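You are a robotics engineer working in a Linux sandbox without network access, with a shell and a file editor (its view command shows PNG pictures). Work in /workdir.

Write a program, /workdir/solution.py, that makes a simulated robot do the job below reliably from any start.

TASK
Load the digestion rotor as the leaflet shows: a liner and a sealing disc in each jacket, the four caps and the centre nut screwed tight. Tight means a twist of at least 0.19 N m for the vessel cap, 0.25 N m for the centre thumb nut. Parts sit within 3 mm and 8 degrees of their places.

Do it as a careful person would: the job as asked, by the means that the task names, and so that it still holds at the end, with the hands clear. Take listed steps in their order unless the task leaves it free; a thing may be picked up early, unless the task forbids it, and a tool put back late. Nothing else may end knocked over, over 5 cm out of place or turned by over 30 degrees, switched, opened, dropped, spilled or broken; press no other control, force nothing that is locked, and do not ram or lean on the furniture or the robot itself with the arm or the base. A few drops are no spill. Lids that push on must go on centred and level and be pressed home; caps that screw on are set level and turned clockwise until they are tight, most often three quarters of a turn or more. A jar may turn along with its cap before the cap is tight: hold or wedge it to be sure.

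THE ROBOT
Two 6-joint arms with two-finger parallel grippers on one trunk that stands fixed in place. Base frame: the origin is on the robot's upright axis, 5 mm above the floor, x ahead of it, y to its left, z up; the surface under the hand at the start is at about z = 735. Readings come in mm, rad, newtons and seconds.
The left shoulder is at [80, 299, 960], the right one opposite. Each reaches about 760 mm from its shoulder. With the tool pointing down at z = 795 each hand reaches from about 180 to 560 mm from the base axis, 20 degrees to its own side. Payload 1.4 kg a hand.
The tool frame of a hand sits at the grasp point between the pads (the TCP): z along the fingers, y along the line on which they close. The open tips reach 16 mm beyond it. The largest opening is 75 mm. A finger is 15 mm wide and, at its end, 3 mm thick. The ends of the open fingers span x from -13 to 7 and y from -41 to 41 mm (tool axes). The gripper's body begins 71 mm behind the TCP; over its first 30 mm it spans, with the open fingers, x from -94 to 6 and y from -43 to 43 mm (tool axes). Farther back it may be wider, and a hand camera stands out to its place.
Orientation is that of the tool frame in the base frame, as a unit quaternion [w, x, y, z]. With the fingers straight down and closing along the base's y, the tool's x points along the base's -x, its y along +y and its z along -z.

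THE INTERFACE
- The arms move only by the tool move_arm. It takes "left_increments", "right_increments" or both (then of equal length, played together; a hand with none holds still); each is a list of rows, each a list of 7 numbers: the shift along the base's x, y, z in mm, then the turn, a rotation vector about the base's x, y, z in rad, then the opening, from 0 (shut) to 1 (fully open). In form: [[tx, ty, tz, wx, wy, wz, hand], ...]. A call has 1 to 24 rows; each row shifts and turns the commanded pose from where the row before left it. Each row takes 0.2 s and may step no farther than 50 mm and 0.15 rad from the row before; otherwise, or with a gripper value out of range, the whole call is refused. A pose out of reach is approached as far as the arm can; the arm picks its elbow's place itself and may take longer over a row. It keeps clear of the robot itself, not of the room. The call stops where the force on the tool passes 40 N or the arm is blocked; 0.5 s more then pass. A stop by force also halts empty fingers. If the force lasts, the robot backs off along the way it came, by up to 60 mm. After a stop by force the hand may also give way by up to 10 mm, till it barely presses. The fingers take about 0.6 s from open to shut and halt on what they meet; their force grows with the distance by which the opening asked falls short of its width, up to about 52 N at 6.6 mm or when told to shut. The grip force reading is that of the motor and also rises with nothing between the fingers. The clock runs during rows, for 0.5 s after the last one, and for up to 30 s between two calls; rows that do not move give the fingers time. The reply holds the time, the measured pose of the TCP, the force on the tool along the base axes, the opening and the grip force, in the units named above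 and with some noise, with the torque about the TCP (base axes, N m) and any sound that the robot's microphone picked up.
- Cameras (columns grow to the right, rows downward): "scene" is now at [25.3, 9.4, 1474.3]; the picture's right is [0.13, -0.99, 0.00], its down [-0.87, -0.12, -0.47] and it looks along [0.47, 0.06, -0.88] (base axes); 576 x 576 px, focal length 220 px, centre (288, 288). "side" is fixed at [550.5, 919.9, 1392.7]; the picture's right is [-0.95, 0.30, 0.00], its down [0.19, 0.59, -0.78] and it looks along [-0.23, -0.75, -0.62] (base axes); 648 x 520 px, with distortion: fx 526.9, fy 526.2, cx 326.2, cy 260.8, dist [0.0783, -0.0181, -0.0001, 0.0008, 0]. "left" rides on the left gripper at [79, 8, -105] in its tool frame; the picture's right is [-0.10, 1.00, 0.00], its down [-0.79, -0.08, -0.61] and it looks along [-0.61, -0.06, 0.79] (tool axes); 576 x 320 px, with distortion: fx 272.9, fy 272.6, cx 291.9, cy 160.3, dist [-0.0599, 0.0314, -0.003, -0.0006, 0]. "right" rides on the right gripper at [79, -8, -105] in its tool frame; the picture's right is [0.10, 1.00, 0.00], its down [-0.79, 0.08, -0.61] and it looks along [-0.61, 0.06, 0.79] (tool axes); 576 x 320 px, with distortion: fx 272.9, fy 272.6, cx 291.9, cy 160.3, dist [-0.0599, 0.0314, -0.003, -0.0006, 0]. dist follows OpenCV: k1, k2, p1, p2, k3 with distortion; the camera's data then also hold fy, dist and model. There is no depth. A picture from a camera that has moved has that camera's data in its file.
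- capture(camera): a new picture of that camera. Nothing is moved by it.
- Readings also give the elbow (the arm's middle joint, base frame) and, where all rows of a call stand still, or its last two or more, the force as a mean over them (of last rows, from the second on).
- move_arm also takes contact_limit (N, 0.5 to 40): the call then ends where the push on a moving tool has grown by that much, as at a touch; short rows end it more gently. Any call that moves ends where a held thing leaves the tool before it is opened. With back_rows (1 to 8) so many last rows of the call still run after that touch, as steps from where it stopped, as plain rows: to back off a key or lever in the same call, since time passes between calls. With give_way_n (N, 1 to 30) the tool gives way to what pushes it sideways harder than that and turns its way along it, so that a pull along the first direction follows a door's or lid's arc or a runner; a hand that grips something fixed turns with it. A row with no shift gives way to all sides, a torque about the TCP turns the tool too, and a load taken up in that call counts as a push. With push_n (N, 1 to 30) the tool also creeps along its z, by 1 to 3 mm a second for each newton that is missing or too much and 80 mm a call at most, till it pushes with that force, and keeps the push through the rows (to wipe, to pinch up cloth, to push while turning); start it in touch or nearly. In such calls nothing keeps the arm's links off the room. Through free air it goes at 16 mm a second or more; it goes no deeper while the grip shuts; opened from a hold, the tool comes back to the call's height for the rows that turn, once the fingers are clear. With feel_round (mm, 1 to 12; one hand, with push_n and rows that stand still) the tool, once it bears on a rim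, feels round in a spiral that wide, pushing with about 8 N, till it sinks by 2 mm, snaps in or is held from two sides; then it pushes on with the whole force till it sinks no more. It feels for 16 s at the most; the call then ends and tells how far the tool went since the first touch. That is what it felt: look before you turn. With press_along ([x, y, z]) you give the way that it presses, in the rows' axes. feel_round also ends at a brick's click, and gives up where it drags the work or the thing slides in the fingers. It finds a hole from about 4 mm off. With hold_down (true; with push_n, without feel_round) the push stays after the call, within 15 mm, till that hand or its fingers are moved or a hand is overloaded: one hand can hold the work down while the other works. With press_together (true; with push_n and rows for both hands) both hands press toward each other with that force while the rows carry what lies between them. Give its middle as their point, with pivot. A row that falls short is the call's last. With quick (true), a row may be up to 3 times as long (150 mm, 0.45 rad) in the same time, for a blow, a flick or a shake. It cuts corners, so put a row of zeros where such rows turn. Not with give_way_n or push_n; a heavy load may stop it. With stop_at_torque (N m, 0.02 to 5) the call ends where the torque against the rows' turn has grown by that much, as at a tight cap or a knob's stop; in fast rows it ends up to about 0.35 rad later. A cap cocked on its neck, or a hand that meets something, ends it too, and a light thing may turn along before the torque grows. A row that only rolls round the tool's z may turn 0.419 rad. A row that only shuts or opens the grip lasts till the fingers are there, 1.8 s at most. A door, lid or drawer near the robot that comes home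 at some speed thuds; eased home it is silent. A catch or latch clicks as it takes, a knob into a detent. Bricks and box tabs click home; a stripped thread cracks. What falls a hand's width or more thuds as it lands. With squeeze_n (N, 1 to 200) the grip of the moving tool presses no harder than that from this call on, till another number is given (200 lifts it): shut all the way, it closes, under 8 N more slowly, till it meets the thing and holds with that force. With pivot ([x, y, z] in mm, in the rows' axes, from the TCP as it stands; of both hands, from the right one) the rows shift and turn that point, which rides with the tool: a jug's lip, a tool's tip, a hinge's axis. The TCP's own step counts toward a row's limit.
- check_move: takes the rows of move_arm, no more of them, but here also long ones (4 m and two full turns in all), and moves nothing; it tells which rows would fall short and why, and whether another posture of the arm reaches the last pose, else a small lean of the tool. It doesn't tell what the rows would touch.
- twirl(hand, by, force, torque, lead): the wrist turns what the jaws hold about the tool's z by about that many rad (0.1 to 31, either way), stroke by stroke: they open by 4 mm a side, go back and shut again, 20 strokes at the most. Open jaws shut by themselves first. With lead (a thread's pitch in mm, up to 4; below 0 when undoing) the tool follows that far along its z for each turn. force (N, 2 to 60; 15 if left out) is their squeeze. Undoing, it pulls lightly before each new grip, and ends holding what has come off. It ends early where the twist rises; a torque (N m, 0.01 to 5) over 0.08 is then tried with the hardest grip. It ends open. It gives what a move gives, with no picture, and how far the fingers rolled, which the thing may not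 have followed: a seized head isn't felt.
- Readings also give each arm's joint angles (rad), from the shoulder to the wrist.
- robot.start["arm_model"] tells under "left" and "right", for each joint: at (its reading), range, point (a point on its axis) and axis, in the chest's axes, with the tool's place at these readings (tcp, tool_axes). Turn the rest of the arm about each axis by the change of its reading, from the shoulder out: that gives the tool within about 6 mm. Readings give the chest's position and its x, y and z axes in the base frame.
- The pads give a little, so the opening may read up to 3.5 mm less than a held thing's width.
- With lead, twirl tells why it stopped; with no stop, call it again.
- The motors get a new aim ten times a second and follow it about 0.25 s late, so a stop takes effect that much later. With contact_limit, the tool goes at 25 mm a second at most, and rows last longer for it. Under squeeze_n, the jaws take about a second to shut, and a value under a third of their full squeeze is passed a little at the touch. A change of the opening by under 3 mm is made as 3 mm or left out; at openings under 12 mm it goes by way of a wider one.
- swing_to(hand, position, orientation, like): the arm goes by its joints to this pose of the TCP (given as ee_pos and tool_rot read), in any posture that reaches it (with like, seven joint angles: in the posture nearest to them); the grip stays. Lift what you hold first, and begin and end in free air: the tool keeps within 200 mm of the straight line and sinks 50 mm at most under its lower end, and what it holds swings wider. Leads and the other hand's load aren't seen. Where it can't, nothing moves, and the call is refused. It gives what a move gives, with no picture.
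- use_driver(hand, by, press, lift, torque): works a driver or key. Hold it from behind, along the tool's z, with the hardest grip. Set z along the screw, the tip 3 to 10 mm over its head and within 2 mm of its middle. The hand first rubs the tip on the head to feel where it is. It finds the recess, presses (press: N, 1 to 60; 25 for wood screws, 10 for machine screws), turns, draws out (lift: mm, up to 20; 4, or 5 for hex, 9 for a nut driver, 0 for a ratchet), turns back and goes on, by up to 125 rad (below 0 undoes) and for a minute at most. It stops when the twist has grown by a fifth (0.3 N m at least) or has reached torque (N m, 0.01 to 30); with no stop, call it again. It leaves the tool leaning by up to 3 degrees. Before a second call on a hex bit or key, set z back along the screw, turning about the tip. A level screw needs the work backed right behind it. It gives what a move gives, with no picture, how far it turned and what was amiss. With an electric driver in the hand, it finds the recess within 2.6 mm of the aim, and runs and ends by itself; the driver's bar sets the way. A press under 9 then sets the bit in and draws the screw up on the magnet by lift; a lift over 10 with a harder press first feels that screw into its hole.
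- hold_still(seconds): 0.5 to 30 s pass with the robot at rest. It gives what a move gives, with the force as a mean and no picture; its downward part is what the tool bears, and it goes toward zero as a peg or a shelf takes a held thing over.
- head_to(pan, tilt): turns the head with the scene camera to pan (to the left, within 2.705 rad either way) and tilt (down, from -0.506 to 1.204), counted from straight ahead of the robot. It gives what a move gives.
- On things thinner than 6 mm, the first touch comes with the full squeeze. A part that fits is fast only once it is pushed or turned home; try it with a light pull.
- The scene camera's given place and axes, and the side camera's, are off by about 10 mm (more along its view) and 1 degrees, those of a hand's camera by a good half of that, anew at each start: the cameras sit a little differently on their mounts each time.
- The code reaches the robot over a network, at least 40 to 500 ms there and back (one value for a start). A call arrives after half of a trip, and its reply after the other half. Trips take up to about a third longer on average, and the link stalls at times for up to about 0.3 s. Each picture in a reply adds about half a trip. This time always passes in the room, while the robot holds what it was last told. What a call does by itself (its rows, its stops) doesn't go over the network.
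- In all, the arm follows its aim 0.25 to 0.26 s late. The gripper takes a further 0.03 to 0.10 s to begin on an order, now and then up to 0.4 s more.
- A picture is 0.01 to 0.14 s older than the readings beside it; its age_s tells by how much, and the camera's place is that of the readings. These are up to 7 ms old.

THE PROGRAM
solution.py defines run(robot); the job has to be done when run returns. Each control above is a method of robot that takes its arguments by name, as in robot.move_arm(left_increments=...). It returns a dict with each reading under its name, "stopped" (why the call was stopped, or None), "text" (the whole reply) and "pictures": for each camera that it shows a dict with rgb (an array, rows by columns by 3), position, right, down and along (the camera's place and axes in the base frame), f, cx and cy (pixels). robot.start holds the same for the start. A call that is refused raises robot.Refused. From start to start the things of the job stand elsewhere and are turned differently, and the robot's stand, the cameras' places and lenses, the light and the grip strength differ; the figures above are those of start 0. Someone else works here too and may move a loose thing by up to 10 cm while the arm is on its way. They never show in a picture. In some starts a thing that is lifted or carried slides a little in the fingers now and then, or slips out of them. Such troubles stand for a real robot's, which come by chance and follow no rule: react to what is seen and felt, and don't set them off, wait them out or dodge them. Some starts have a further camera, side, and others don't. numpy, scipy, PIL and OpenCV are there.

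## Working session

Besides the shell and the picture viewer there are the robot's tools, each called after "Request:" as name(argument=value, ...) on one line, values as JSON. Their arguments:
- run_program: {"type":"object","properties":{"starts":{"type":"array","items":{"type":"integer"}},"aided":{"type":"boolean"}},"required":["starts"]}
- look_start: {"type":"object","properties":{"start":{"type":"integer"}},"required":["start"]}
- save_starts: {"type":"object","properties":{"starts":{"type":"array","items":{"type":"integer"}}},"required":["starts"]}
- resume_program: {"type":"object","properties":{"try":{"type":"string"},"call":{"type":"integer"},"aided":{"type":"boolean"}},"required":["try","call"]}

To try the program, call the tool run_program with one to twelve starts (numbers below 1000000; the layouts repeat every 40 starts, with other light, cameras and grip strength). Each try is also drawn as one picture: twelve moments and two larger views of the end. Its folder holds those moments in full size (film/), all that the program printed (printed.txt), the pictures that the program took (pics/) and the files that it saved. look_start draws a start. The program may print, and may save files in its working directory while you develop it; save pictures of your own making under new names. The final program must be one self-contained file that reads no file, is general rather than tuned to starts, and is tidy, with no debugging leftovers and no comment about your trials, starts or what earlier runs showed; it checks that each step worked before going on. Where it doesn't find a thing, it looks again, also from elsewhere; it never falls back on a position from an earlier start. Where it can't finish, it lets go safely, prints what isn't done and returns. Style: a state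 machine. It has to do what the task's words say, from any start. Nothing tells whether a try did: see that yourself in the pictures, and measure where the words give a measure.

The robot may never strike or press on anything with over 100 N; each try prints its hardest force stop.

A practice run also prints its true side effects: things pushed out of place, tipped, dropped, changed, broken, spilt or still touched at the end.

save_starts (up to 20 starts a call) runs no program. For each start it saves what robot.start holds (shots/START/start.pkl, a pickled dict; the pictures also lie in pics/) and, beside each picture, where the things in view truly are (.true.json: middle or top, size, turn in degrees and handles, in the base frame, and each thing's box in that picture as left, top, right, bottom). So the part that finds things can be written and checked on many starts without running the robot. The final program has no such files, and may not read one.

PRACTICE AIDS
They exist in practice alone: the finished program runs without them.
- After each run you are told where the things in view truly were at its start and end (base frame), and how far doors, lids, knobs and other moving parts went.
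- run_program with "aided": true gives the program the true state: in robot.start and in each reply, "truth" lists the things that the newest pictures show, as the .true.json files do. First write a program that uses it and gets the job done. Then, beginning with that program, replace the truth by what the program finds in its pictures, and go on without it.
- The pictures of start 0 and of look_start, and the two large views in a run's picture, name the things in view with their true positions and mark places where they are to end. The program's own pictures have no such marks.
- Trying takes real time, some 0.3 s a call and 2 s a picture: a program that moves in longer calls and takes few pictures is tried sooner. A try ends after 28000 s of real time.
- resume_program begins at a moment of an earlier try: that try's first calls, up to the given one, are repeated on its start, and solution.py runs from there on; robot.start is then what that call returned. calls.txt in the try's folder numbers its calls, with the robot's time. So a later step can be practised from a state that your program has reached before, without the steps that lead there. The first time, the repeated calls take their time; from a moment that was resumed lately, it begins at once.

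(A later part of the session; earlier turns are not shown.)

```bash
cd /workdir; for s in 233 164 57 221 224 248; do echo "== $s"; ls runs/048_start$s | grep -v "^v0" | tr '\n' ' '; echo; grep "^==" runs/048_start$s/out.txt | tail -1; tail -3 runs/048_start$s/out.txt | cut -c1-250; done; grep "^==" runs/047_start236/out.txt | tail -1; free -g; nproc; dmesg 2>/dev/null | tail -3
```

```text
== 233
clutter.npy moves.pkl out.txt pics printed.txt snaps.pkl solution.py 
== #666 t1181 w1800 screw cap 7 [569.3 -69.2 841.8] right cost 1.7 tilt 0.60 yaw -0.39 
     #755 move r n2 t1344 p [556.8 -69.3 888.9] e [-1.4  1.4  1.7] [-3 -4  0  6 21  4] F [-2  0  0] Tz 0.05 gap 57.5
     #756 move r n4 t1345 p [566.1 -78.2 878.7] e [-1.4 -1.2 -2.7] [-2  1  7  0  1  3] F [-13   0  -1] Tz -0.05 gap 57.5 quick=True
   #757 look right cpu298.1 bench 747.6 rotor [530.  -28.1] -1.589 r70 j86 j99 j85
== 164
clutter.npy moves.pkl out.txt pics printed.txt snaps.pkl solution.py 
== #709 t1354 w4933 choose
   #709 look right cpu0.2 bench 733.2 rotor [447.7   2.7] -1.730 s91
      SEATED shield True 0.0 0.0 -0.0 lean 0.1 sup 0.91
== #709 t1354 w4933 choose
== 57
clutter.npy moves.pkl out.txt pics printed.txt snaps.pkl solution.py 
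== #764 t1205 w1917 screw centre nut 16 [416.5 147.  894.2] left cost 5.0 tilt -0.20 yaw 0.92 
     #803 move l n14 t1303 p [411.1 138.5 916.5] e [-2.1 -0.5 -0.9] [-2  2  0  7 -1  1] F [0 1 0] Tz -0.07 gap 47.0 quick=True
   #804 look left cpu1.3 bench 737.3 rotor [417.9 145.3] 1.696 r96 s99 n97
     #805 move l n2 t1306 p [411.8 138.9 915.2] e [-1.4 -0.2 -2.2] [-2  1  6 -3  0  2] F [0 0 0] Tz -0.01 gap 35.8
== 221
clutter.npy moves.pkl out.txt pics printed.txt snaps.pkl solution.py 
== #691 t1101 w1738 screw centre nut 17 [394.6 -16.9 888.2] left cost 1.0 tilt 0.40 yaw -0.65 
     #771 move l n1 t1255 p [396.3  -2.9 895.2] e [-0.6  1.  -0.6] [ 1  4 -6 12  2  5] F [-1  0 -1] Tz 0.09 gap 46.1 quick=True
   #772 look left cpu0.7 bench 731.2 rotor [394.9 -18. ] -1.491 r90 s91 n86
     #773 move l n2 t1275 p [396.5  -2.6 895. ] e [-0.4  1.3 -0.8] [ 0  4 -6 12  4  3] F [ 2 -2  2] Tz 0.01 gap 37.0
== 224
clutter.npy moves.pkl out.txt pics printed.txt snaps.pkl solution.py 
== #683 t1349 w4955 choose
   #683 look left cpu1.8 bench 746.0 rotor [426.6  21.5] -1.656 r83 s85 j72 j93 j82 c66
      SEATED cap True -0.5 -0.0 1.1 lean 2.1 sup 0.67
== #683 t1349 w4955 choose
== 248
clutter.npy moves.pkl out.txt pics printed.txt snaps.pkl solution.py 
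== #796 t1330 w2056 screw cap 8 [ 578.8 -105.   833. ] right cost 1.0 tilt 0.60 yaw -0.39 
     #820 move r n2 t1378 p [572.4 -98.  867.1] e [-0.2  1.6  1.7] [-2 -2 -4  7 17  2] F [2 0 0] Tz 0.01 gap 57.4
     #821 move r n4 t1379 p [ 576.5 -106.6  871.3] e [-0.2  0.  -0.7] [-1  3 -3  1  2 -6] F [-13   2   0] Tz -0.04 gap 57.4 quick=True
   #822 look right cpu290.2 bench 738.8 rotor [540.6 -62.1] -1.664 r71 j80 j87
== #483 t902 w1206 screw cap 7 [469.9 173.5 835. ] right cost 1.6 tilt 0.70 yaw 0.92 
               total        used        free      shared  buff/cache   available
Mem:               3           0           3           0           0           3
Swap:              0           0           0
2
```

```bash
cd /workdir && python dev/sm.py '048*' | cut -c1-900
```

```text
048_start164  SEARCH14 J J J J113:g[down] J L L L L220:g[down] L D D D D C341:gcairS(19.02) C414:gcairS(18.83) C482:gcairS(18.83) C586:gcairS(18.81) S687:gcair
048_start221  SEARCH13 J J J J L L L L D D D D296:g[down] D C341:gcairS(18.83) C408:gcairS(18.82) C474:gcairS(18.92) C557:gcairS(18.82) S N670:gcairS
048_start222  SEARCH13 J J J J99:g[down] J L L L L D D D D C327:gcairS(18.81) C395:gcairS(18.82)(T z-1.9 l0.7) C482:gcairS(18.97) C556:gcairS(18.83) S N672:gcairS(37.86) finish
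048_start224  SEARCH14 J J J J105:gcair(T z-1.9 l0.8) L L L L D D D SEARCH298 D302:g[down] D C337:gcairS(18.77) C402:gcairS(18.79) C519:gcairS(18.81) C613:gcairS(18.96)
048_start233  SEARCH14 J J J SEARCH118 J122:g[down] J L L L L228:g[down] L D D D D C351: SEARCH354 C357:gcairS(18.98) C426:gcairS(18.83)(T z-2.3 l1.2) C560:gcairS(19.20) C640:gcairS
048_start235  SEARCH13 J J J J119:g[down] J L L L L242:g[down] L D D D326:gcair(F z15.2 l0.3) D C367:gcairS(18.84) C477:gcairS(18.83) C542: SEARCH545 C548:gcairS(18.83) C679:gcairS(19.06) S771:gcaiair N807:gcairS(37.84) finish
048_start244  SEARCH14 J J SEARCH65 J J105:g[down] J L L L L225:g[down] L D D D D C352:gcairS(19.04) C423:gcairS(18.81) C493: SEARCH496 C499:gcair(T z1.0 l4.7)S(18.80) C591:gcair(T z2.9 l3.7)S(18.83)(T z0.2 l4.3) S N721:gcairS(37.92) finish
048_start245  SEARCH14 J J J J L L L L191:gcair(T z-2.0 l0.6) D D D D C299:gcairS(18.90) C364:gcairS(18.75) C464:gcairS(18.79) C540:gcairS(18.82) S N668:gcairS(37.95) finish
048_start246  SEARCH13 J J J J107:g[down] J L L L L222:g[down] L D D286: SEARCH289 D D D C362:gcairS(19.00) C431:gcairS(18.75) C497:gcairS(18.70) C586:gcairS(18.79) S N702:gcaiairS(37.94) finish
048_start247  SEARCH14 J J J J L L L L D D D D267:gcair(T z-1.9 l1.0) C288:gcairS(18.80) C354:gcairS(18.81) C458:gcairS(18.77) C555:gcairS(18.85) S N654:gcairS(37.78) finish
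048_start248  SEARCH14 drag drag D53:g[down] J J SEARCH128 J SEARCH167 J171:g[down] J L SEARCH248 L L L D D D D C423:gcairS(18.94)(T z-1.9 l1.6) C495:g <DROP5>[REC503] SEARCH506 C511:gcairS(19.18) C606:gcairS(18.82) C777:gcairS
048_start57  SEARCH14(FLIP) J J J J111:gcai[down] J L L L L229:g[down] L D270:g <there is nothing between the fingers>[REC276] D SEARCH297 D D D344:g[down] D C385:gcairS(18.94)(T z-1.9 l0.3) C449:gcairS(18.95) C519:gcairS(18.78) C595:gcairS(18.82) S N714:g <a row fell short>[REC717] N720:gcaiaiaiairS
```

```bash
cd /workdir && free -m && cat src/40_view.py && cat dev/hook.py
```

```text
               total        used        free      shared  buff/cache   available
Mem:            3984         431        3191          13         652        3553
Swap:              0           0           0
# ---------------------------------------------------------------- pictures

def ramp(value, low, high):
    return np.clip((value - low) / (high - low), 0, 1)


def picture_pose(picture):
    axes = np.array([picture['right'], picture['down'], picture['along']]).T
    return np.array(picture['position'], float), Rotation.from_matrix(axes).as_matrix()


class View:
    """A picture with its lens, its camera's frame, and how well each pixel matches each colour."""

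    def __init__(self, picture, camera, tools, bench_z):
        self.camera = camera
        self.raw = np.asarray(picture['rgb'])
        self.height, self.width = self.raw.shape[:2]
        self.focal = np.array([picture['f'], picture.get('fy', picture['f'])])
        self.middle = np.array([picture['cx'], picture['cy']]) - 0.5
        self.distortion = np.array(picture.get('dist', np.zeros(5)), float)
        self.eye, self.axes = camera.pose()
        self.tools = tools
        self.mask_robot()
        self.rgb = self.balanced(bench_z)
        self.likeness = self.classify(cv2.GaussianBlur(self.rgb, (0, 0), 0.6))

    def project(self, points):
        local = (points - self.eye) @ self.axes
        depth = np.maximum(local[..., 2], 1e-3)
        x, y = np.clip(local[..., 0] / depth, -20, 20), np.clip(local[..., 1] / depth, -20, 20)
        k1, k2, p1, p2, k3 = self.distortion
        r2 = np.minimum(x * x + y * y, 2.0)
        gain = 1 + r2 * (k1 + r2 * (k2 + r2 * k3)) + 2 * p1 * y + 2 * p2 * x
        return np.stack([x * gain + p2 * r2, y * gain + p1 * r2], -1) * self.focal + self.middle

    def rays(self, pixels):
        level = (np.asarray(pixels, float).reshape(-1, 1, 2) - self.middle) / self.focal
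        level = cv2.undistortPoints(level, EYE, self.distortion).reshape(-1, 2)
        return unit(np.c_[level, np.ones(len(level))] @ self.axes.T)

    @staticmethod
    def sample(image, pixels, beyond=0.0):
        flat = np.clip(pixels, -9, 9999).astype(np.float32).reshape(-1, 2)
        sheet = np.resize(flat, (len(flat) // 512 + 1, 512, 2))
        values = cv2.remap(image, sheet, None, cv2.INTER_LINEAR, borderValue=beyond)
        return values.reshape((-1,) + image.shape[2:])[:len(flat)].reshape(pixels.shape[:-1] + image.shape[2:])

    def mm_per_pixel(self, points):
        return norm(points - self.eye) / self.focal[0]

    def paint(self, mask, points, hull=True):
        points = points[(points - self.eye) @ self.axes[:, 2] > 15]
        if len(points) > 2:
            pixels = self.project(points).round().astype(np.int32)
            cv2.fillPoly(mask, [cv2.convexHull(pixels) if hull else pixels], 1.0)

    def mask_robot(self):
        """Mark where the robot hides the bench (hidden) and where it hides a held part (covered)."""
        hidden, covered = np.zeros((2, self.height, self.width), np.float32)
        self.paint(hidden, box_points(*CHEST_PLATE, 40) + [4, 0, 0])
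        light = cv2.blur(self.raw.max(2), (3, 3))
        dark = light < 0.7 * np.median(np.r_[light[hidden == 0], 120])
        hidden = cv2.morphologyEx(hidden * dark, cv2.MORPH_OPEN, np.ones((17, 17)))
        for tool in self.tools:
            p, R = tool.pose()
            for sign in (1, -1):
                back, inside = [(face + [0, tool.gap / 2, 0]) * [1, sign, 1] @ R.T + p
                                for face in (FINGER_BACK, FINGER_INSIDE)]
                if tool is self.camera.parent:
                    self.paint(covered, back, False)
                    self.paint(hidden, inside, False)
                else:
                    self.paint(hidden, np.vstack([back, inside]))
            if tool is self.camera.parent:
                self.paint(covered, box_points((-20, -45, -90), (7, 45, -58), 20) @ R.T + p)
                continue
            self.paint(hidden, GRIPPER_BODY @ R.T + p)
            joints = link_ends(tool.q) + ARM_BASE[tool.side]
            ball = 48 * unit(box_points((-1, -1, -1), (1, 1, 1), 1))
            for a, b in zip(joints, joints[1:]):
                self.paint(hidden, np.vstack([ball + a + (b - a) * share for share in np.linspace(0, 1, 5)]))
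        self.covered = cv2.dilate(covered, np.ones((3, 3)))
        self.hidden = cv2.dilate(np.maximum(hidden, covered), np.ones((7, 7)))
        for mask in (self.covered, self.hidden):
            mask[:4], mask[-4:], mask[:, :4], mask[:, -4:] = 1, 1, 1, 1

    def balanced(self, bench_z):
        """The picture with its brightness and colour cast set by the bench top."""
        rgb, bench = self.raw.astype(np.float32), np.array([100, 112, 122], np.float32)
        pixels = grid(np.arange(6, self.width, 6), np.arange(6, self.height, 6))
        rays = self.rays(pixels)
        spots = self.eye + rays * ((bench_z - self.eye[2]) / np.minimum(rays[:, 2], -1e-3))[:, None]
        colours = self.sample(rgb, pixels) + 1
        blueness = np.log(colours[:, 2] / colours[:, 0])
        plain = (abs(spots[:, 0] - 480) < 320) & (abs(spots[:, 1]) < 750) & (abs(blueness - 0.2) < 0.17) & \
                (colours[:, 1] > 45) & (colours[:, 1] < 185) & (self.sample(self.hidden, pixels) < 0.5)
        if plain.sum() < 40:
            return rgb
        level = np.percentile(colours[plain, 1], 40)
        tint = np.median(colours[plain] / colours[plain, 1:2], 0)
        return rgb * (np.clip(bench / bench[1] / tint, 0.88, 1.14) * np.clip(108 / level, 0.6, 1.8)).astype(np.float32)

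    @staticmethod
    def classify(rgb):
        red, green, blue = np.log(rgb + 6).transpose(2, 0, 1)
        warmth, redness, light = red - blue, red - green, rgb[..., 1]
        grey = ramp(warmth, -0.17, -0.09) * ramp(warmth, 0.30, 0.18)
        reddish = ramp(redness - 0.62 * warmth, -0.03, 0.08)
        likeness = {WHITE: grey * ramp(light, 70, 115),
                    OCHRE: ramp(warmth, 0.22, 0.45) * ramp(redness, 0.03, 0.12) * (1 - reddish),
                    RED: ramp(redness, 0.15, 0.4) * reddish,
                    RED_IN_GLARE: ramp(redness, 0.05, 0.17) * reddish,
                    BLUE: ramp(warmth, -0.40, -0.62),
                    NAVY: ramp(warmth, -0.28, -0.45),
                    BLACK: ramp(light, 98, 74) * ramp(abs(warmth) - 0.1 * ramp(light, 60, 35), 0.22, 0.12)}
        likeness.update({STEEL: grey, RED_RIMMED: likeness[RED].copy()})
        likeness = {colour: np.ascontiguousarray(image, np.float32) for colour, image in likeness.items()}
        for blob in cv2.findContours((likeness[RED] > 0.5).astype(np.uint8), cv2.RETR_EXTERNAL, cv2.CHAIN_APPROX_SIMPLE)[0]:
            cv2.fillConvexPoly(likeness[RED_RIMMED], cv2.convexHull(blob), 1.0)
        return likeness

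    def mask_of(self, things, margin):
        """The pixels that the robot or these things account for."""
        mask = self.hidden.copy()
        for thing in things:
            p, R = thing.pose()
            for solid in thing.kind.solids:
                ends = (solid.bottom - margin / 2, solid.top + margin / 2)
                self.paint(mask, np.vstack([circle(solid.radius + margin, z, 16) + solid.at for z in ends]) @ R.T + p)
        return mask

    def shows(self, colour, points, mask):
        """Mean likeness over the last axis of the points, and the share of them that is not masked."""
        pixels = self.project(points)
        clear = 1 - self.sample(mask, pixels, 1.0)
        return (self.sample(self.likeness[colour], pixels) * clear).sum(-1) / (clear.sum(-1) + 0.5), clear.mean(-1)

    def match(self, kind, feet, axes, mask):
        """How much it looks as if a part had its foot and its axis so, for many such poses."""
        body = kind.body
        sight = feet + axes * (body.bottom + body.top) / 2 - self.eye
        across = unit(np.cross(axes, sight))
        away = np.cross(across, axes) * -np.sign((sight * axes).sum(-1, keepdims=True) + 1e-9)
        levels = np.linspace(body.bottom + 1, body.top - 1, 4)
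        inner = np.vstack([circle(0.75 * body.radius, z, 8) for z in levels])
        arc = circle(1, 0, 8)[1:4]
        rim = np.vstack([np.tile([(1, 0, 0), (-1, 0, 0)], (4, 1)), arc, -arc])
        rim_levels = np.r_[np.repeat(levels, 2), [body.top + 3] * 3, [body.bottom - 3] * 3]
        frames = np.stack([across, away, axes + 0 * across], 1)
        radius = body.radius + np.maximum(4, 2 * norm(sight) / self.focal[0])
        outer = rim * radius[:, None, None] + rim_levels[:, None] * up(1)
        filled, visible = self.shows(body.colour, feet[:, None] + inner @ frames, mask)
        spilt, _ = self.shows(body.colour, feet[:, None] + outer @ frames, mask)
        return (filled - 0.8 * spilt) * ramp(visible, 0.15, 0.6)


class Outline:
    """Points on the visible edges of a frame, and where a view shows these edges."""

    def __init__(self, view, frame, points, tangents, colours, darker):
        self.view, self.frame, self.points, self.tangents = view, frame, points, tangents
        self.colours, self.darker = colours, darker
        self.found, self.normals, self.trust = np.zeros((len(points), 2)), None, np.zeros(len(points))

    @staticmethod
    def trace(view, frame, points, tangents):
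        p, R = frame.pose()
        placed = points @ R.T + p
        pixels = view.project(placed)
        along = unit(view.project(placed + 0.2 * tangents @ R.T) - pixels)
        return placed, pixels, np.c_[along[:, 1], -along[:, 0]]

    @classmethod
    def of_thing(cls, view, thing, scene):
        """The outline of a thing together with all that sits on it."""
        pieces = []
        for member in (other for other in scene if other.rides_on(thing)):
            (p, R), (at, axes) = member.pose(), member.pose_in(thing)
            for solid in member.kind.solids:
                corners, points, tangents = solid.outline((view.eye - p) @ R)
                pieces.append((corners @ axes.T + at, points @ axes.T + at, tangents @ axes.T))
        corners, points, tangents = (np.vstack(column) for column in zip(*pieces))
        placed, pixels, normals = cls.trace(view, thing, corners, tangents)
        mask = view.covered if thing.parent is view.camera.parent else view.hidden
        index = np.flatnonzero(view.sample(mask, pixels, 1.0) < 0.5)
        if not len(index):
            return cls(view, thing, points[index], tangents[index], np.zeros((0, 2), int), np.zeros(0))
        probes = pixels[index, None] + np.array([-2, -0.3, 0.3, 2])[:, None] * normals[index, None]
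        depth, colour, face = (column.reshape(-1, 4) for column in cast(scene, view.eye, view.rays(probes)))
        nearer, slack = norm(placed[index] - view.eye)[:, None] - depth[:, 1:3], 2 + 2 * view.mm_per_pixel(placed[index])
        bore, alike = face == BORE, colour[:, :-1] == colour[:, 1:]
        darker = (bore[:, 2:].all(1) * 1.0 - bore[:, :2].all(1)) * (bore[:, 1] != bore[:, 2]) * alike[:, 1]
        clean = ((alike == [True, False, True]).all(1) | (darker != 0)) & (nearer.max(1) < 9 + slack) & (nearer.min(1) < slack)
        return cls(view, thing, points[index[clean]], tangents[index[clean]], colour[clean, 1:3], darker[clean])

    @classmethod
    def of_fingers(cls, view, tool):
        points, tangents, outward = [], [], []
        for sign in (1, -1):
            for a, b, side in FINGER_OUTLINES:
                line = (np.linspace(a, b, 10) + [0, tool.gap / 2, 0]) * [1, sign, 1]
                points.append(line)
                tangents.append(np.tile(unit(line[1] - line[0]), (10, 1)))
                outward.append(np.tile([0, sign * side, 0], (10, 1)))
        points, tangents = np.vstack(points), np.vstack(tangents)
        _, pixels, normals = cls.trace(view, tool, points, tangents)
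        beside = cls.trace(view, tool, points + np.vstack(outward), tangents)[1]
        leaving = ((beside - pixels) * normals).sum(1) > 0
        colours = np.where(leaving[:, None], [BLACK, OTHER], [OTHER, BLACK])
        return cls(view, tool, points, tangents, colours, np.where(leaving, -1.0, 1.0))

    def quality(self, step, before, after):
        """How well a step in colour between two pixels suits each edge; the edges run along the first axis."""
        like = np.zeros((2, 2) + before.shape[:-1])
        for side in (0, 1):
            for colour in set(self.colours[:, side]) - {OTHER}:
                rows = self.colours[:, side] == colour
                like[side][:, rows] = self.view.sample(self.view.likeness[colour], np.array([before[rows], after[rows]]))
        first, second = self.colours[:, :1], self.colours[:, 1:]
        fits_before = np.where(first == OTHER, 1 - 0.75 * like[1, 0], 0.15 + 0.85 * like[0, 0])
        fits_after = np.where(second == OTHER, 1 - 0.75 * like[0, 1], 0.15 + 0.85 * like[1, 1])
        fits = np.where(first == second, 0.6 * np.maximum(fits_before, fits_after), fits_before * fits_after)
        return ramp(norm(step), 0.35, 1.6) * fits * (self.darker[:, None] * step.sum(-1) <= 0)

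    def scan(self, shifts, blur):
        """How well the outline suits the view, give or take so many pixels, after each of these shifts."""
        view = self.view
        placed, _, normals = self.trace(view, self.frame, self.points, self.tangents)
        pixels = view.project(placed[:, None] + shifts)
        before, after = pixels - blur * normals[:, None], pixels + blur * normals[:, None]
        step = np.sqrt(view.sample(view.rgb, after) + 10) - np.sqrt(view.sample(view.rgb, before) + 10)
        return self.quality(step, before, after).mean(0)

    def search(self, reach):
        """Look across each edge, this many pixels either way, for the step between its two colours."""
        view = self.view
        _, pixels, normals = self.trace(view, self.frame, self.points, self.tangents)
        offsets = np.arange(-reach - 2.5, reach + 2.51, 0.5)
        lines = pixels[:, None] + offsets[:, None] * normals[:, None]
        along = np.c_[-normals[:, 1], normals[:, 0]][:, None]
        profile = np.sqrt(sum(view.sample(view.rgb, lines + k * along) for k in (-1, 0, 1)) / 3 + 10)
        step = profile[:, 6:-2] - profile[:, 2:-6]
        strength = norm(step)
        quality = self.quality(step, lines[:, :-8], lines[:, 8:])[:, 1:-1]
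        quality *= (strength[:, 1:-1] >= strength[:, 2:]) & (strength[:, 1:-1] > strength[:, :-2])
        offsets = offsets[5:-5]
        best = (quality * np.sqrt(np.minimum(strength[:, 1:-1], 4)) * np.exp(-0.5 * (offsets / reach) ** 2)).argmax(1)
        rows = np.arange(len(best))
        a, b, c = (strength[rows, best + k] for k in range(3))
        shift = offsets[best] + np.clip(0.25 * (a - c) / np.minimum(a - 2 * b + c, -1e-6), -0.25, 0.25)
        self.found, self.normals = pixels + shift[:, None] * normals, normals
        self.trust = ramp(quality[rows, best], 0.05, 0.5)

    def misses(self):
        p, R = self.frame.pose()
        return ((self.found - self.view.project(self.points @ R.T + p)) * self.normals).sum(1)

    def slopes(self):
        """How far each edge moves in the picture with a shift or turn of the frame against the camera."""
        p, R = self.frame.pose()
        placed = self.points @ R.T + p
        moved = self.view.project(placed[:, None] + 0.01 * EYE) - self.view.project(placed)[:, None]
        by_shift = (moved * self.normals[:, None]).sum(-1) / 0.01
        return np.c_[by_shift, np.cross(placed, by_shift)]

    def support(self):
        """The share of the outline that the view bears out; points that crowd together in the view count as one."""
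        p, R = self.frame.pose()
        sights = self.points @ R.T + p - self.view.eye
        seen = unit(sights) * norm(sights).mean()
        weights = 1 / ramp(cdist(seen, seen), 4.4, 0).sum(1)
        return float(np.average(np.minimum(1, 2.5 * self.trust) * ramp(abs(self.misses()), 1.8, 0.9), weights=weights))

    def correct(self, prior, change, tolerance):
        """One round of the iterated Kalman update. Returns the change from the prior and the new covariance."""
        belief, view = self.frame.belief, self.view
        misses, slopes = self.misses(), self.slopes()
        weights = self.trust / (1 + (misses / tolerance) ** 2) ** 2
        weights = weights / (0.45 ** 2 * (1 + weights.sum() / 15))
        relative = self.frame.motions() - view.camera.motions()
        information, spread = slopes.T * weights @ slopes, belief.cov @ relative.T
        gain = spread @ np.linalg.inv(np.eye(6) + information @ relative @ spread)
        change = gain @ (slopes.T @ (weights * misses) + information @ relative @ change)
        belief.set_means(prior, change)
        view.eye, view.axes = view.camera.pose()
        learnt = gain @ information @ spread.T
        return change, belief.cov - (learnt + learnt.T) / 2


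# ================= development hooks (not part of the final program)
import sys, os, time, pickle, traceback, types
np.set_printoptions(precision=1, suppress=True, linewidth=220)
_G = types.SimpleNamespace(**globals())
class Spy:
    def __init__(s, r, n=0): s.r, s.start, s.Refused, s.n, s.t, s.truth, s.job = r, r.start, r.Refused, n, 0, None, None
    def __getattr__(s, name):
        def call(**kw):
            s.n += 1; d = getattr(s.r, name)(**kw); s.t = d.get('time_s', s.t)
            if name == 'capture': s.truth = d.get('truth')
            else:
                k = 'left' if 'left_increments' in kw else 'right'; rows = kw.get(k + '_increments', [])
                a = s.job.arms[k]; q = read_angles(k, d)
                with open('moves.pkl', 'ab') as f: pickle.dump((s.n, s.t, k, kw, {x: d[x] for x in d if x.startswith(k) or x == 'stopped'}, a.aim, q), f)
                print('     #%d %s %s n%d t%.0f' % (s.n, name[:4], k[0], len(rows), s.t), 'p', np.array(d[k + '_ee_pos']), 'e', forward(q)[0] - forward(a.aim)[0], np.rint((q - a.aim) * 1e3).astype(int), 'F', np.rint(d[k + '_force']).astype(int), 'Tz', d[k + '_wrist_torque'][2], 'gap', d[k + '_finger_gap'], *['%s=%s' % i for i in kw.items() if 'incr' not in i[0]])
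                for ln in d['text'].split('\n'):
                    if not ln.startswith(('time_s', 'left_', 'right_', 'chest', 'head', 'left joints', 'right joints')): print('   |', ln[:260])
            return d
        return call
def _short(t): return t.kind.name.split()[-1][0]
_fails = []
def _hook(spy):
    conf, fm = World.confirm, World.find_missing
    def confirm(W, v, t):
        r = conf(W, v, t)
        if r is False: _fails.append(t)
        return r
    def find_missing(W, v):
        if v is None: return
        before = W.located(); t0 = time.process_time(); fm(W, v)
        print('      found', *['%s%s s%.2f lean%.0f' % (t.kind.name, t.p.round(), t.support, np.degrees(lean(t.R))) for t in W.located() if t not in before], 'missing', [k.name for k in W.missing()], 'cpu%.1f' % (time.process_time() - t0))
        cv2.imwrite('v%04d.jpg' % spy.n, overlay(_G, W, v, 1.5)[..., ::-1])
    World.confirm, World.find_missing = confirm, find_missing
    fs, ff, fh = World.find_seated, World.find_flats, World.find_held
    def find_seated(W, v, t, base, foot, R):
        r = fs(W, v, t, base, foot, R); print('      SEATED', t.kind.name.split()[-1], r, *(t.p - foot).round(1), 'lean %.1f' % np.degrees(lean(t.R)), 'sup %.2f' % t.support)
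        cv2.imwrite('v%04d.jpg' % spy.n, overlay(_G, W, v, 1.5)[..., ::-1]); return r
    def find_flats(W, v, t):
        ff(W, v, t); c = [u for u in spy.truth or [] if u['name'] == 'pressure jacket' and norm(u['centre'] - t.centre()) < 30]
        print('      FLATS', t.flats_known, '%.2f' % v.mm_per_pixel(t.centre()), *['%.1f' % wrap(u['yaw'] - np.degrees(bearing(t.pose()[1][:, 0])), 60) for u in c])
    def find_held(W, v, t):
        seen = t.seen_in is v; r = fh(W, v, t)
        if not seen: print('      FINDHELD', r if t.seen_in is v or not r else 'Blind', t.support)
        return r
    World.find_seated, World.find_flats, World.find_held = find_seated, find_flats, find_held
    tn, fe = Job.turn, World.find_ends
    def turn(j, target):
        r = tn(j, target); print('turned %.2f of %.2f' % (j.turned, target), r); return r
    def find_ends(W, v, t):
        r = fe(W, v, t)
        if r: print('      FLIPPED')
        return r
    Job.turn, World.find_ends = turn, find_ends
    obs = World.observe
    def observe(W, name, picture, *a, **k):
        t0 = time.process_time()
        if SNAP: _save(spy, 'o%04d' % spy.n, (name, picture, a, k, spy.truth))
        before = W.located(); _fails.clear(); v = obs(W, name, picture, *a, **k)
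        print('   #%d look %s cpu%.1f' % (spy.n, name, time.process_time() - t0), 'bench %.1f' % W.bench.p[2], 'rotor', W.rotor.p[:2], '%.3f' % bearing(W.rotor.R[:, 0]),
              *['%s%d' % (_short(t), 100 * t.support) for t in W.located() if t.seen_in is v], *['!%s%s' % (_short(t), t.p[:2].round()) for t in _fails], *['GONE %s' % _short(t) for t in before if not t.parent])
        for t in W.parts:
            if isinstance(t.parent, Tool): print('      held', t.p + t.R[:, 2] * t.kind.grip - GRIP_POINT, 'lean %.1f' % np.degrees(lean(t.pose()[1])), 'sup %.2f' % t.support)
        part = spy.job.plan and spy.job.plan.part
        if spy.truth and part and part.parent:
            c = [t for t in spy.truth if NAMES.get(t['name']) == part.kind.name and norm(t['centre'] - part.centre()) < 30]
            if c: print('      truth', c[0]['centre'], c[0]['centre'] - part.centre(), 'yaw', c[0]['yaw'], '%.1f' % wrap(c[0]['yaw'] - np.degrees(bearing(part.pose()[1][:, 0])), 60), 'tilt', c[0]['tilt'])
            seat = spy.job.plan.seat
            if c and seat and isinstance(part.parent, Tool):
                ref = [u['centre'] - b.centre() for b in spy.job.seated(JACKET) for u in spy.truth if u['name'] == 'pressure jacket' and norm(u['centre'] - b.centre()) < 25 and seat.base in (b, W.rotor)]
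                if ref: print('      REL', part.kind.name.split()[-1], *((c[0]['centre'] - part.centre() - np.mean(ref, 0)) @ rz(spy.job.plan.yaw)).round(1), '%.1f' % spy.job.plan.tilt)
        cv2.imwrite('v%04d.jpg' % spy.n, overlay(_G, W, v, 1.5)[..., ::-1])
        return v
    World.observe = observe
def _save(spy, name, extra):
    class P(pickle.Pickler):
        def persistent_id(s, o):
            if o is spy: return 'robot'
            if isinstance(o, View): return 'view'
            if isinstance(o, Clutter):
                if not hasattr(o, 'saved'): o.saved = True; np.save('clutter.npy', o.field.astype(np.int16))
                return 'clutter'
            if o is spy.job.world.spots: return 'spots'
            if isinstance(o, Kind): return 'kind:' + o.name
            if isinstance(o, type) and globals().get(o.__name__) is o and o.__module__ == __name__: return 'class:' + o.__name__
    with open('snaps.pkl', 'ab') as f:
        import io; b = io.BytesIO(); j = spy.job
        pass
        P(b).dump((j, extra)); pickle.dump((name, b.getvalue()), f)
def _load(folder, name, spy):
    import io
    class U(pickle.Unpickler):
        def persistent_load(s, k):
            if k == 'robot': return spy
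            if k == 'view': return 'old view'
            if k == 'clutter':
                c = Clutter.__new__(Clutter); c.field = np.load(folder + '/clutter.npy').astype(float); return c
            if k.startswith('kind:'): return next(x for x in LEAFLET_ORDER + (ROTOR,) if x.name == k[5:])
            return globals()[k[6:]]
    with open(folder + '/snaps.pkl', 'rb') as f:
        while True:
            n, b = pickle.load(f)
            if n == name: break
    j, extra = U(io.BytesIO(b)).load()
    if j.world.clutter: j.world.clutter.bench = j.world.bench
    return j, extra
class _Quit(BaseException): pass
def run(robot):
    out = sys.stdout; sys.stdout = open('out.txt', 'w', buffering=1); T0 = time.time()
    spy = Spy(robot); _hook(spy); first = None
    if RESUME:
        spy.n = RESUME[1]; job, first = _load('/workdir/runs/' + RESUME[0], 's%04d' % RESUME[1], spy)
        fresh = Job.__new__(Job)
    else: job = Job(spy)
    spy.job = job; depth = [0]; counts = {}
    def wrap_state(name):
        f = getattr(Job, name)
        def g(self):
            p = self.plan; counts[name] = counts.get(name, 0) + 1
            print('== #%d t%.0f w%.0f' % (spy.n, spy.t, time.time() - T0), name, *(() if not p or name == 'choose' else (p.part.kind.name, self.world.parts.index(p.part), p.part.pose()[0], p.side, 'cost %.1f tilt %.2f yaw %.2f' % (p.cost, p.tilt, wrap(p.yaw)), p.spot if p.spot is not None else '')))
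            _save(spy, 's%04d' % spy.n, name)
            if eval(UNTIL): raise _Quit
            return f(self)
        g.__name__ = name; setattr(Job, name, g)
    names = list(Job.__dict__); 
    for name in names[names.index('survey'):]:
        if callable(Job.__dict__[name]) and Job.__dict__[name].__code__.co_argcount == 1 : wrap_state(name)
    if first: Job.survey = getattr(Job, RESUME[2] if len(RESUME) > 2 else first)
    try: job.run()
    except _Quit: print('quit')
    except Exception: traceback.print_exc(file=sys.stdout); print(traceback.format_exc()[-400:], file=out)
    print('t%.0f w%.0f n%d' % (spy.t, time.time() - T0, spy.n), [len(job.seated(k)) for k in LEAFLET_ORDER], len(job.tight), *['%s%d' % (k[:6], v) for k, v in counts.items()], file=out)
    print('bias', [a.bias for a in job.arms.values()], 'errors', *[t.errors * 1e3 for t in job.world.tools.values()], sep='\n')
    sys.stdout = out
```

```bash
cd /workdir && sed -n 200,470p src/50_world.py
```

```text
        clear = 1 - view.sample(view.covered if disc.parent is view.camera.parent else view.hidden, pixels, 1.0)
        return float(ramp(np.mean(abs(view.sample(view.likeness[RED_IN_GLARE], pixels) - red) * clear), 0.6, 0.25))

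    def fit(self, view, frame, shift=None, reaches=(6, 4, 2.5, 2)):
        """Fit a thing or the fingers to a view, beginning with a shift. Leaves the belief as it was."""
        belief = self.belief
        prior, change, cov, outline = belief.means(), np.zeros(len(belief.cov)), belief.cov, None
        if shift is not None:
            middle, (p, R) = up((frame.kind.body.bottom + frame.kind.body.top) / 2), frame.pose()
            mark = Outline(view, frame, np.array([middle, middle]), None, None, None)
            mark.found, mark.normals, mark.trust = view.project(p + R @ middle + shift), np.eye(2), np.ones(2)
            for _ in range(2):
                change, _ = mark.correct(prior, change, math.inf)
        for count, reach in enumerate(reaches):
            if count % 2 == 0:
                outline = Outline.of_fingers(view, frame) if isinstance(frame, Tool) else \
                    Outline.of_thing(view, frame, self.located())
            if len(outline.points) < 16:
                break
            outline.search(reach)
            for tolerance in (reach, 0.55 * reach):
                change, cov = outline.correct(prior, change, tolerance)
        support = outline.support() if len(outline.points) >= 16 else 0.0
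        support *= self.ends_match(view, frame) if isinstance(frame, Thing) and frame.kind is DISC else 1
        fitted = Fit(support, len(outline.points), belief.means(), cov)
        self.adopt(view, prior, belief.cov)
        return fitted

    def adopt(self, view, means, cov):
        self.belief.cov = cov
        self.belief.set_means(means, np.zeros(len(cov)))
        view.eye, view.axes = view.camera.pose()

    def accept(self, view, thing, fitted):
        self.adopt(view, fitted.means, fitted.cov)
        thing.support, thing.seen_in = fitted.support, view
        close = view.camera.parent is not self.head and fitted.count > 30
        if thing.upright():
            thing.certain |= fitted.support > (0.68 if close else 0.9)
        else:
            likely = thing.kind.name in self.falls or self.showing(view, thing)[1] > 0.9
            thing.certain |= close and likely and fitted.support > 0.74

    def fit_fingers(self, view):
        """Learn how the camera sits on its hand from where it shows the fingers."""
        camera, tool = view.camera, view.camera.parent
        if tool.side not in self.mounts_known:
            outline = Outline.of_fingers(view, tool)
            placed, _, normals = Outline.trace(view, tool, outline.points, outline.tangents)
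            dark = ramp(view.rgb.max(2), 105, 65)
            for step, margin in ((2.5, 7), (0.7, 3)):
                shifts = step * grid(*[np.arange(-8, 9)] * 3)
                pixels = view.project(placed - (shifts @ tool.pose()[1].T)[:, None])
                inward = margin * normals * outline.darker[:, None]
                scores = (view.sample(dark, pixels + inward) - view.sample(dark, pixels - inward)).mean(1)
                camera.p = camera.p + shifts[np.argmax(scores - (norm(shifts) / 200) ** 2)]
                view.eye, view.axes = camera.pose()
        fitted = self.fit(view, tool, reaches=(3, 2) if tool.side in self.mounts_known else (8, 6, 4, 3, 2))
        if fitted.support > 0.6:
            self.adopt(view, fitted.means, fitted.cov)
            self.mounts_known.add(tool.side)
        view.mask_robot()

    def rotor_scores(self, view, spots, yaws):
        """How much it looks as if the rotor, with what it carries, stood on each spot at each yaw."""
        spots = (spots + self.bench.p)[:, None]
        plate, visible = view.shows(WHITE, spots + circle(82, 16, 24), view.hidden)
        plate = plate - view.shows(WHITE, spots + circle(100, 10, 24), view.hidden)[0]
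        marks = [(NAVY, self.SOCKET_RIMS)]
        for kind in (JACKET, CAP):
            cores = [part.p + circle(10, z, 4) for part in self.parts if part.parent is self.rotor and part.kind is kind
                     for z in (0.4 * kind.height, 0.8 * kind.height)]
            marks += [(kind.body.colour, np.vstack(cores))] if cores else []
        scores = [plate + np.mean([view.shows(colour, spots + points @ rz(yaw).T, view.hidden)[0]
                                   for colour, points in marks], 0) for yaw in yaws]
        return np.array(scores).T / 2 * ramp(visible, 0.1, 0.4)[:, None]

    def best_rotor_pose(self, view, spots, yaws):
        scores = self.rotor_scores(view, spots, yaws)
        spot, yaw = np.unravel_index(scores.argmax(), scores.shape)
        return scores.max(), spots[spot], yaws[yaw]

    def rough_shift(self, view, thing, outline):
        """Where a thing seems to be if its place is too unsure for its edges to be found at once."""
        doubt, scale = self.doubt(view, thing), view.mm_per_pixel(thing.centre())
        if thing.parent is not self.bench or doubt < 1.5 * scale:
            return None
        step = max(1.5 * scale, doubt / 7)
        shifts = window(np.zeros(3), min(3.5 * doubt + 4, 80), step)
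        if thing is self.rotor and doubt > 5:
            scores = self.rotor_scores(view, thing.p + shifts, [bearing(thing.R[:, 0])])[:, 0]
        else:
            scores = outline.scan(shifts, step / scale)
        return shifts[np.argmax(scores - 0.01 * (norm(shifts) / doubt) ** 2)]

    def confirm(self, view, thing):
        """Look for a thing at or near its place. True if it is there, False if not, None if the place is hidden."""
        outline = Outline.of_thing(view, thing, self.located())
        if len(outline.points) < 20:
            return None
        if thing.parent is view.camera.parent:
            drift, pivot = np.array([.5, .06, .5, .003, .012, .003]), GRIP_POINT
        else:
            drift, pivot = np.array([.3, .3, 0, 0, 0, .004]) * (thing.parent is self.bench), None
        cov, fits = self.belief.cov, []
        for scale in (1, 20):
            self.belief.cov = cov.copy()
            thing.loosen(scale * drift, pivot)
            fits.append(self.fit(view, thing, self.rough_shift(view, thing, outline),
                                 (6, 4, 2.5, 2) if scale == 1 else (12, 9, 6, 4, 2.5, 2)))
            if fits[0].support > 0.75 or not drift.any():
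                break
        self.belief.cov = cov
        best = fits[-1] if fits[-1].support > max(0.6, fits[0].support + 0.12) else fits[0]
        if best.support > 0.5:
            self.accept(view, thing, best)
        return best.support > 0.5

    def try_poses(self, view, thing, parent, poses, sigma, needed, pivot=None):
        """Fit a thing from several poses, the likeliest first, and keep the best if it has the needed support."""
        belief = self.belief
        former, means, cov = thing.parent, belief.means(), belief.cov

        def fit_from(p, R):
            belief.cov = cov.copy()
            thing.put(parent, p, R, sigma, pivot)
            return self.fit(view, thing, reaches=(9, 6, 4, 3, 2.5, 2)[2 * (view.camera.parent is self.head):])

        def merit(fitted):
            return fitted.support * min(1, fitted.count / 22)

        fits = [fit_from(*pose) for pose in poses]
        best = fits[np.argmax([merit(fitted) - 0.008 * rank for rank, fitted in enumerate(fits)])]
        p, R = best.means[belief.members.index(thing)]
        if parent is self.bench and lean(R) > 0.7 and merit(best) > 0.4:
            slid = [(p + slide * thing.kind.height * R[:, 2], R) for slide in (-0.07, 0.07)]
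            best = max([best] + [fit_from(*pose) for pose in slid + [end_for_end(thing.kind, *pose) for pose in slid]], key=merit)
        if merit(best) < needed:
            thing.parent = former
            self.adopt(view, means, cov)
            return False
        self.accept(view, thing, best)
        return True

    def find_rotor(self, view):
        rotor = self.rotor
        yaw = bearing(rotor.R[:, 0]) if rotor.parent else 0.0
        spots = window(rotor.p, 150, 7) if rotor.parent else workspace(8)
        spots = spots[np.argsort(-self.rotor_scores(view, spots, [yaw])[:, 0])[:40]]
        _, spot, yaw = self.best_rotor_pose(view, spots, yaw + np.arange(-18, 18) * PI / 36)
        score, spot, yaw = self.best_rotor_pose(view, window(spot, 8, 2), yaw + np.arange(-3, 4) * PI / 120)
        if rotor.parent:
            turned = wrap(yaw - bearing(rotor.R[:, 0]), PI / 2)
            nearest = bearing(rotor.R[:, 0]) + turned
            trials = [([nearest], 0.58), ([nearest - PI / 2 * np.sign(turned)], 0.75)]
        else:
            trials = [([yaw, yaw + PI / 2], 0.5)]
        for yaws, needed in trials if score > 0.25 else []:
            if self.try_poses(view, rotor, self.bench, [(spot, rz(yaw)) for yaw in yaws], [30, 30, 0, 0, 0, .2], needed):
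                break

    def find_socket_flats(self, view):
        """The sockets' places repeat with each quarter turn of the rotor, their flats do not."""
        rotor, scores = self.rotor, []
        for _ in range(2):
            rotor.R = rotor.R @ rz(PI / 2)
            outline = Outline.of_thing(view, rotor, self.located())
            rims = (outline.colours == NAVY).any(1)
            outline.search(3)
            scores.append(np.sum((outline.trust * np.exp(-0.5 * (outline.misses() / 0.7) ** 2))[rims]) / (rims.sum() + 30))
        if scores[0] > scores[1]:
            rotor.R = rotor.R @ rz(PI / 2)
        rotor.flats_known = abs(scores[0] - scores[1]) > 0.12

    def find_missing(self, view):
        for stance in (STANDING, FALLEN, PROPPED) if view else ():
            for kind in self.missing():
                wanted = stance != (FALLEN if kind is SHIELD else STANDING if kind.name in self.falls else PROPPED)
                while wanted and kind in self.missing() and self.find_part(view, kind, stance):
                    pass

    def find_part(self, view, kind, stance):
        """Search the view for one more part of a kind."""
        body, from_head, propped = kind.body, view.camera.parent is self.head, stance == PROPPED
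        alike = {BLUE: (BLUE, NAVY), RED_RIMMED: (RED,)}.get(body.colour, (body.colour,))
        mask = view.mask_of([other for other in self.located()
                             if not propped or any(solid.colour in alike for solid in other.kind.solids)], 1)
        level = (body.bottom + body.top) / 2 if stance == STANDING else min(17, kind.height / 2)
        middles = self.spots + self.bench.p + up(level)
        near = self.near_enough(view, middles)
        spots = self.spots[near][view.shows(body.colour, middles[near, None] + circle(0.8 * body.radius, 0, 5), mask)[0] > 0.3]
        taken = [(other.centre(), other.kind.radius + kind.radius - 8) for other in self.located()
                 if other.parent is self.bench and not propped]
        taken += [(place, 20) for _, place in self.dismissed if self.dismissals(kind, place) >= (1 if from_head else 3)]
        for place, radius in taken:
            spots = spots[norm(spots[:, :2] - place[:2]) > radius]
        spots, poses = spots[::len(spots) // 6000 + 1], trial_poses(kind, stance)
        sights = spots + self.bench.p + up(level) - view.eye
        slants = propped * sights / sights[:, 2:] * [1, 1, 0]
        feet = [spots + foot + slants * (foot[2] + R[2, 2] * kind.height / 2 - level) for foot, R in poses]
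        scores = np.array([view.match(kind, self.bench.p + places, R[:, 2], mask) for places, (_, R) in zip(feet, poses)]).T
        sigma = [20, 20, 20, .3, .3, .3] if propped else [20, 20, .2, .003, .003, .3]
        remote = norm((spots - self.falls.get(kind.name, spots))[:, :2]) / 800
        for _ in range(8):
            if not scores.size or scores.max() < 0.25:
                break
            likeliest = np.argmax(np.where(scores.max(1) < 0.25, -math.inf, scores.max(1) - remote))
            here = np.flatnonzero(norm(spots - spots[likeliest]) < kind.radius + 15)
            local = scores[here]
            ranked = [k for k in np.argsort(-local.max(0))[:5 + 5 * propped] if k > 1 and local[:, k].max() > local.max() - 0.15]
            ranked = [0, 1][:len(poses)] + ranked
            guesses = [(feet[k][here[local[:, k].argmax()]], poses[k][1]) for k in ranked]
            part = self.spare(kind)
            part.flats_known = part.certain = False
            needed = 0.68 + 0.08 * propped + 0.3 * max(0.0, 0.6 - local.max())
            if self.try_poses(view, part, self.bench, guesses, sigma, needed) and not self.absurd(part):
                part.certain &= stance == STANDING
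                return True
            scores[here], part.parent = 0, None
        return False

    def find_ends(self, view, part):
        """Turn a loose part end for end if a close view bears out more of its outline so. True if it is turned."""
        belief, pose, fits = self.belief, part.mean(), []
        cov, lying = belief.cov, part.lying()
        for (p, R), step in itertools.product((pose, end_for_end(part.kind, *pose)), (-1, 0, 1)):
            part.p, part.R = (p + 0.06 * step * part.kind.height * R[:, 2], R) if lying else (p, R @ rz(step * PI / 9))
            belief.cov = cov.copy()
            part.loosen([3, 3, 0, 0, 0, .05], part.centre() - self.bench.p)
            fits.append(self.fit(view, part))
        (part.p, part.R), belief.cov = pose, cov
        par = 0.75 if lying else 0.35
        best = np.argmax([fitted.count * (fitted.support - par) - 2 * (rank > 2) for rank, fitted in enumerate(fits)])
        if best > 2:
            self.accept(view, part, fits[best])
        return best > 2

    def find_held(self, view, part):
        """Find a part in the fingers, where it may have slid or swung. False if it is not seen where it should be."""
        if part.seen_in is view or len(Outline.of_thing(view, part, self.located()).points) < 22:
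            return True
        down = -part.parent.pose()[1][2]
        poses = [(GRIP_POINT + ry(angle) @ (part.p - GRIP_POINT) + slide * down, ry(angle) @ part.R)
                 for angle in sorted(np.arange(-4, 5) * 0.2, key=abs) for slide in (0, 8)]
        return self.try_poses(view, part, part.parent, poses, [6, .4, 6, .02, .15, .02], 0.6, GRIP_POINT)

    def find_seated(self, view, part, base, foot, R):
        """Find a part in its seat or caught above it."""
        heights = np.arange(0, part.kind.entry - part.kind.seat + 8, 5)
        return self.try_poses(view, part, base, [(foot + up(height), R) for height in heights], [.7, .7, 4, .06, .06, .05], 0.55)

    def find_flats(self, view, jacket):
        """Find how a jacket's six-sided foot is turned about its axis, if the view shows its lower edge."""
        R, scores, angles = jacket.R, [], np.arange(30) * PI / 90
        for angle in angles:
            jacket.R = R @ rz(angle)
            outline = Outline.of_thing(view, jacket, self.located())
            if np.sum(outline.points[:, 2] < 1) < 8:
                break
            outline.search(2)
            scores.append(np.mean((outline.trust * np.exp(-0.5 * (outline.misses() / 0.7) ** 2))[outline.points[:, 2] < 19]))
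        jacket.R = R
        if len(scores) == len(angles) and max(scores) > 0.3:
            jacket.R = R @ rz(angles[np.argmax(ndimage.gaussian_filter1d(scores, 1.5, mode='wrap'))])
            jacket.flats_known = True
```

```bash
cd /workdir && grep -n "seen_in" src/*.py dev/hook.py dev/dbg.py dev/T_*.py | cut -c1-200; cat src/30_things.py | sed -n 60,145p
```

```text
src/30_things.py:103:        self.seen_in = None     # the last picture that confirmed it
src/50_world.py:117:        if tool and rotor.seen_in is view and not rotor.flats_known and all(part.parent is not rotor for part in self.parts):
src/50_world.py:123:                    part.parent = part.seen_in = None
src/50_world.py:235:        thing.support, thing.seen_in = fitted.support, view
src/50_world.py:439:        if part.seen_in is view or len(Outline.of_thing(view, part, self.located()).points) < 22:
src/80_job.py:91:            if view and part.seen_in is view and part.lying():
src/80_job.py:284:            if view and (world.find_seated(view, part, base, foot, R) or part.seen_in is view):
src/80_job.py:454:            if part.seen_in is not view or apart(arm.tool.pose()[0], top_of(part) + offset) > 6:
src/80_job.py:467:                if view and jacket.seen_in is view:
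src/80_job.py:482:        if part.seen_in is view and not part.lying() and self.world.find_ends(view, part):
src/80_job.py:484:        if part.seen_in is view and apart(grip_place(part), expected) < 12:
src/80_job.py:487:        if part.seen_in is not view and self.world.showing(view, part)[1] > 0.4:
src/80_job.py:501:        if kind is JACKET and part.seen_in is view:
src/80_job.py:529:        if not part.parent or part.seen_in is not view and not part.upright():
dev/hook.py:44:        seen = t.seen_in is v; r = fh(W, v, t)
dev/hook.py:45:        if not seen: print('      FINDHELD', r if t.seen_in is v or not r else 'Blind', t.support)
dev/hook.py:62:              *['%s%d' % (_short(t), 100 * t.support) for t in W.located() if t.seen_in is v], *['!%s%s' % (_short(t), t.p[:2].round()) for t in _fails], *['GONE %s' % _short(t) for t i
dev/dbg.py:13:        if hasattr(o.frame,'kind'): labels.append((px.mean(0)*sc,'%s%d%s'%(o.frame.kind.name.split()[-1][0],100*o.support(),'!' if o.frame.seen_in is not view else '')))
dev/T_drag.py:21:        if part.seen_in is not view or apart(arm.tool.pose()[0], top_of(part) + offset) > 6:
            angles, radius = bearing(eye) + np.array([-half, half]), self.radius
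        count = int(np.clip((self.top - self.bottom) / 3, 2, 14))
        angle, z = grid(angles, self.bottom + (self.top - self.bottom) * (np.arange(count) + .5) / count).T
        sides = np.c_[radius * np.cos(angle), radius * np.sin(angle), z]
        return (np.vstack([self.corners, sides]) + self.at, np.vstack([rims, sides]) + self.at,
                np.vstack([self.tangents, np.tile(up(1), (len(z), 1))]))


SOCKETS = np.array([(39.0, 39.0, 0), (-39.0, 39.0, 0), (-39.0, -39.0, 0), (39.0, -39.0, 0)])
ROTOR_SOLIDS = [Solid(WHITE, 88, 3.6, 16, 0, (0, 2, 0)), Solid(WHITE, 10.1, 16, 124.8), Solid(STEEL, 4.5, 124.8, 161.3)] + \
               [Solid(NAVY, 23, 16, 31.8, 17.9, (0, 0, 2), True, socket) for socket in SOCKETS]

# body: the prism that a search looks for; grip and width: where the fingers take the part;
# entry and seat: height of its foot over the bench where it first meets its place, and where it rests;
# lying: how far its axis leans when it lies on its side.
Kind = namedtuple('Kind', 'name count height radius body solids grip width entry seat lying', defaults=(PI / 2,))
ROTOR = Kind('rotor', 1, 162, 88, ROTOR_SOLIDS[0], ROTOR_SOLIDS, 0, 0, 0, 0)
JACKET = Kind('jacket', 4, 80, 20, Solid(OCHRE, 19, 0, 80),
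              [Solid(OCHRE, 17.7, 0, 17.8, six_sided=True), Solid(OCHRE, 18.75, 17.8, 80, 14.6, (0, 0, 1.2))],
              70, 36.5, 32, 16)
LINER = Kind('liner', 4, 72, 17.3, Solid(WHITE, 14.8, 0, 72),
             [Solid(WHITE, 14.55, 0, 62, 11.45, (0.6, 0, 0)), Solid(WHITE, 17.3, 62, 72, 11.45, (0, 0.2, 1.4)),
              Solid(WHITE, 11.5, 0, 4)], 68, 33, 96, 34, 1.52)
DISC = Kind('sealing disc', 4, 18, 16.5, Solid(RED_RIMMED, 16.5, 9.5, 18),
            [Solid(WHITE, 11.3, 0, 9.5, 0, (1.4, 0, 0)), Solid(RED, 16.5, 9.5, 18, 0, (0, 0.6, 0))],
            17, 31.7, 106, 96.5, 0.98)
CAP = Kind('cap', 4, 38, 24.5, Solid(BLUE, 24, 0, 38),
           [Solid(BLUE, 24.35, 0, 38, 18.5, (1.4, 1.9, 0)), Solid(BLUE, 20, 31, 37.9)], 31, 47.5, 114.5, 94)
SHIELD = Kind('shield', 1, 24, 76, Solid(OCHRE, 76, 0, 6),
              [Solid(OCHRE, 76, 0, 6.2, 0, (0, 0.5, 0)), Solid(WHITE, 19.1, 6.2, 24.2, 5.25, (0, 0.7, 0.4))],
              16, 37.2, 162, 125)
NUT = Kind('centre nut', 1, 24, 19, Solid(BLACK, 19, 6, 24),
           [Solid(BLACK, 8, 0, 6, 5.1), Solid(BLACK, 19, 6, 24, 5.1, (0, 0.6, 0.2))], 15, 36.5, 162, 157)
LEAFLET_ORDER = (JACKET, LINER, DISC, CAP, SHIELD, NUT)


class Thing(Frame):
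    """The rotor or a part. Its parent is the bench, the thing that it sits on or the tool that holds it."""

    def __init__(self, belief, kind):
        super().__init__(belief, None, np.zeros(3), EYE, np.zeros(6))
        self.kind = kind
        self.support = 0.0      # share of its outline that the last picture of it confirmed
        self.seen_in = None     # the last picture that confirmed it
        self.certain = False    # seen too well to be something else
        self.flats_known = False

    def centre(self):
        p, R = self.pose()
        return p + R[:, 2] * self.kind.height / 2

    def bound(self):
        return math.hypot(self.kind.radius, self.kind.height / 2) + 1

    def rides_on(self, base):
        return self is base or isinstance(self.parent, Thing) and self.parent.rides_on(base)

    def upright(self):
        return lean(self.pose()[1]) < 0.3

    def lying(self):
        return abs(self.pose()[1][2, 2]) < 0.7

    def perched(self):
        """Whether a loose part stands on the rotor or on its load."""
        return self.upright() and self.p[2] > 14


def cast(things, eye, rays):
    """For each ray the distance, colour and face of what it meets first."""
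    nearest, colour, face = np.full(len(rays), np.inf), np.full(len(rays), OTHER), np.full(len(rays), END)
    for thing in things:
        offset = thing.centre() - eye
        close = np.flatnonzero(offset @ offset - (rays @ offset) ** 2 < thing.bound() ** 2)
        if not len(close):
            continue
        p, R = thing.pose()
        local_eye, local_rays = (eye - p) @ R, rays[close] @ R
        for solid in thing.kind.solids:
            distance, met = solid.hit(local_eye, local_rays)
            first = distance < nearest[close]
            index = close[first]
            nearest[index], colour[index], face[index] = distance[first], solid.colour, met[first]
    return nearest, colour, face
```

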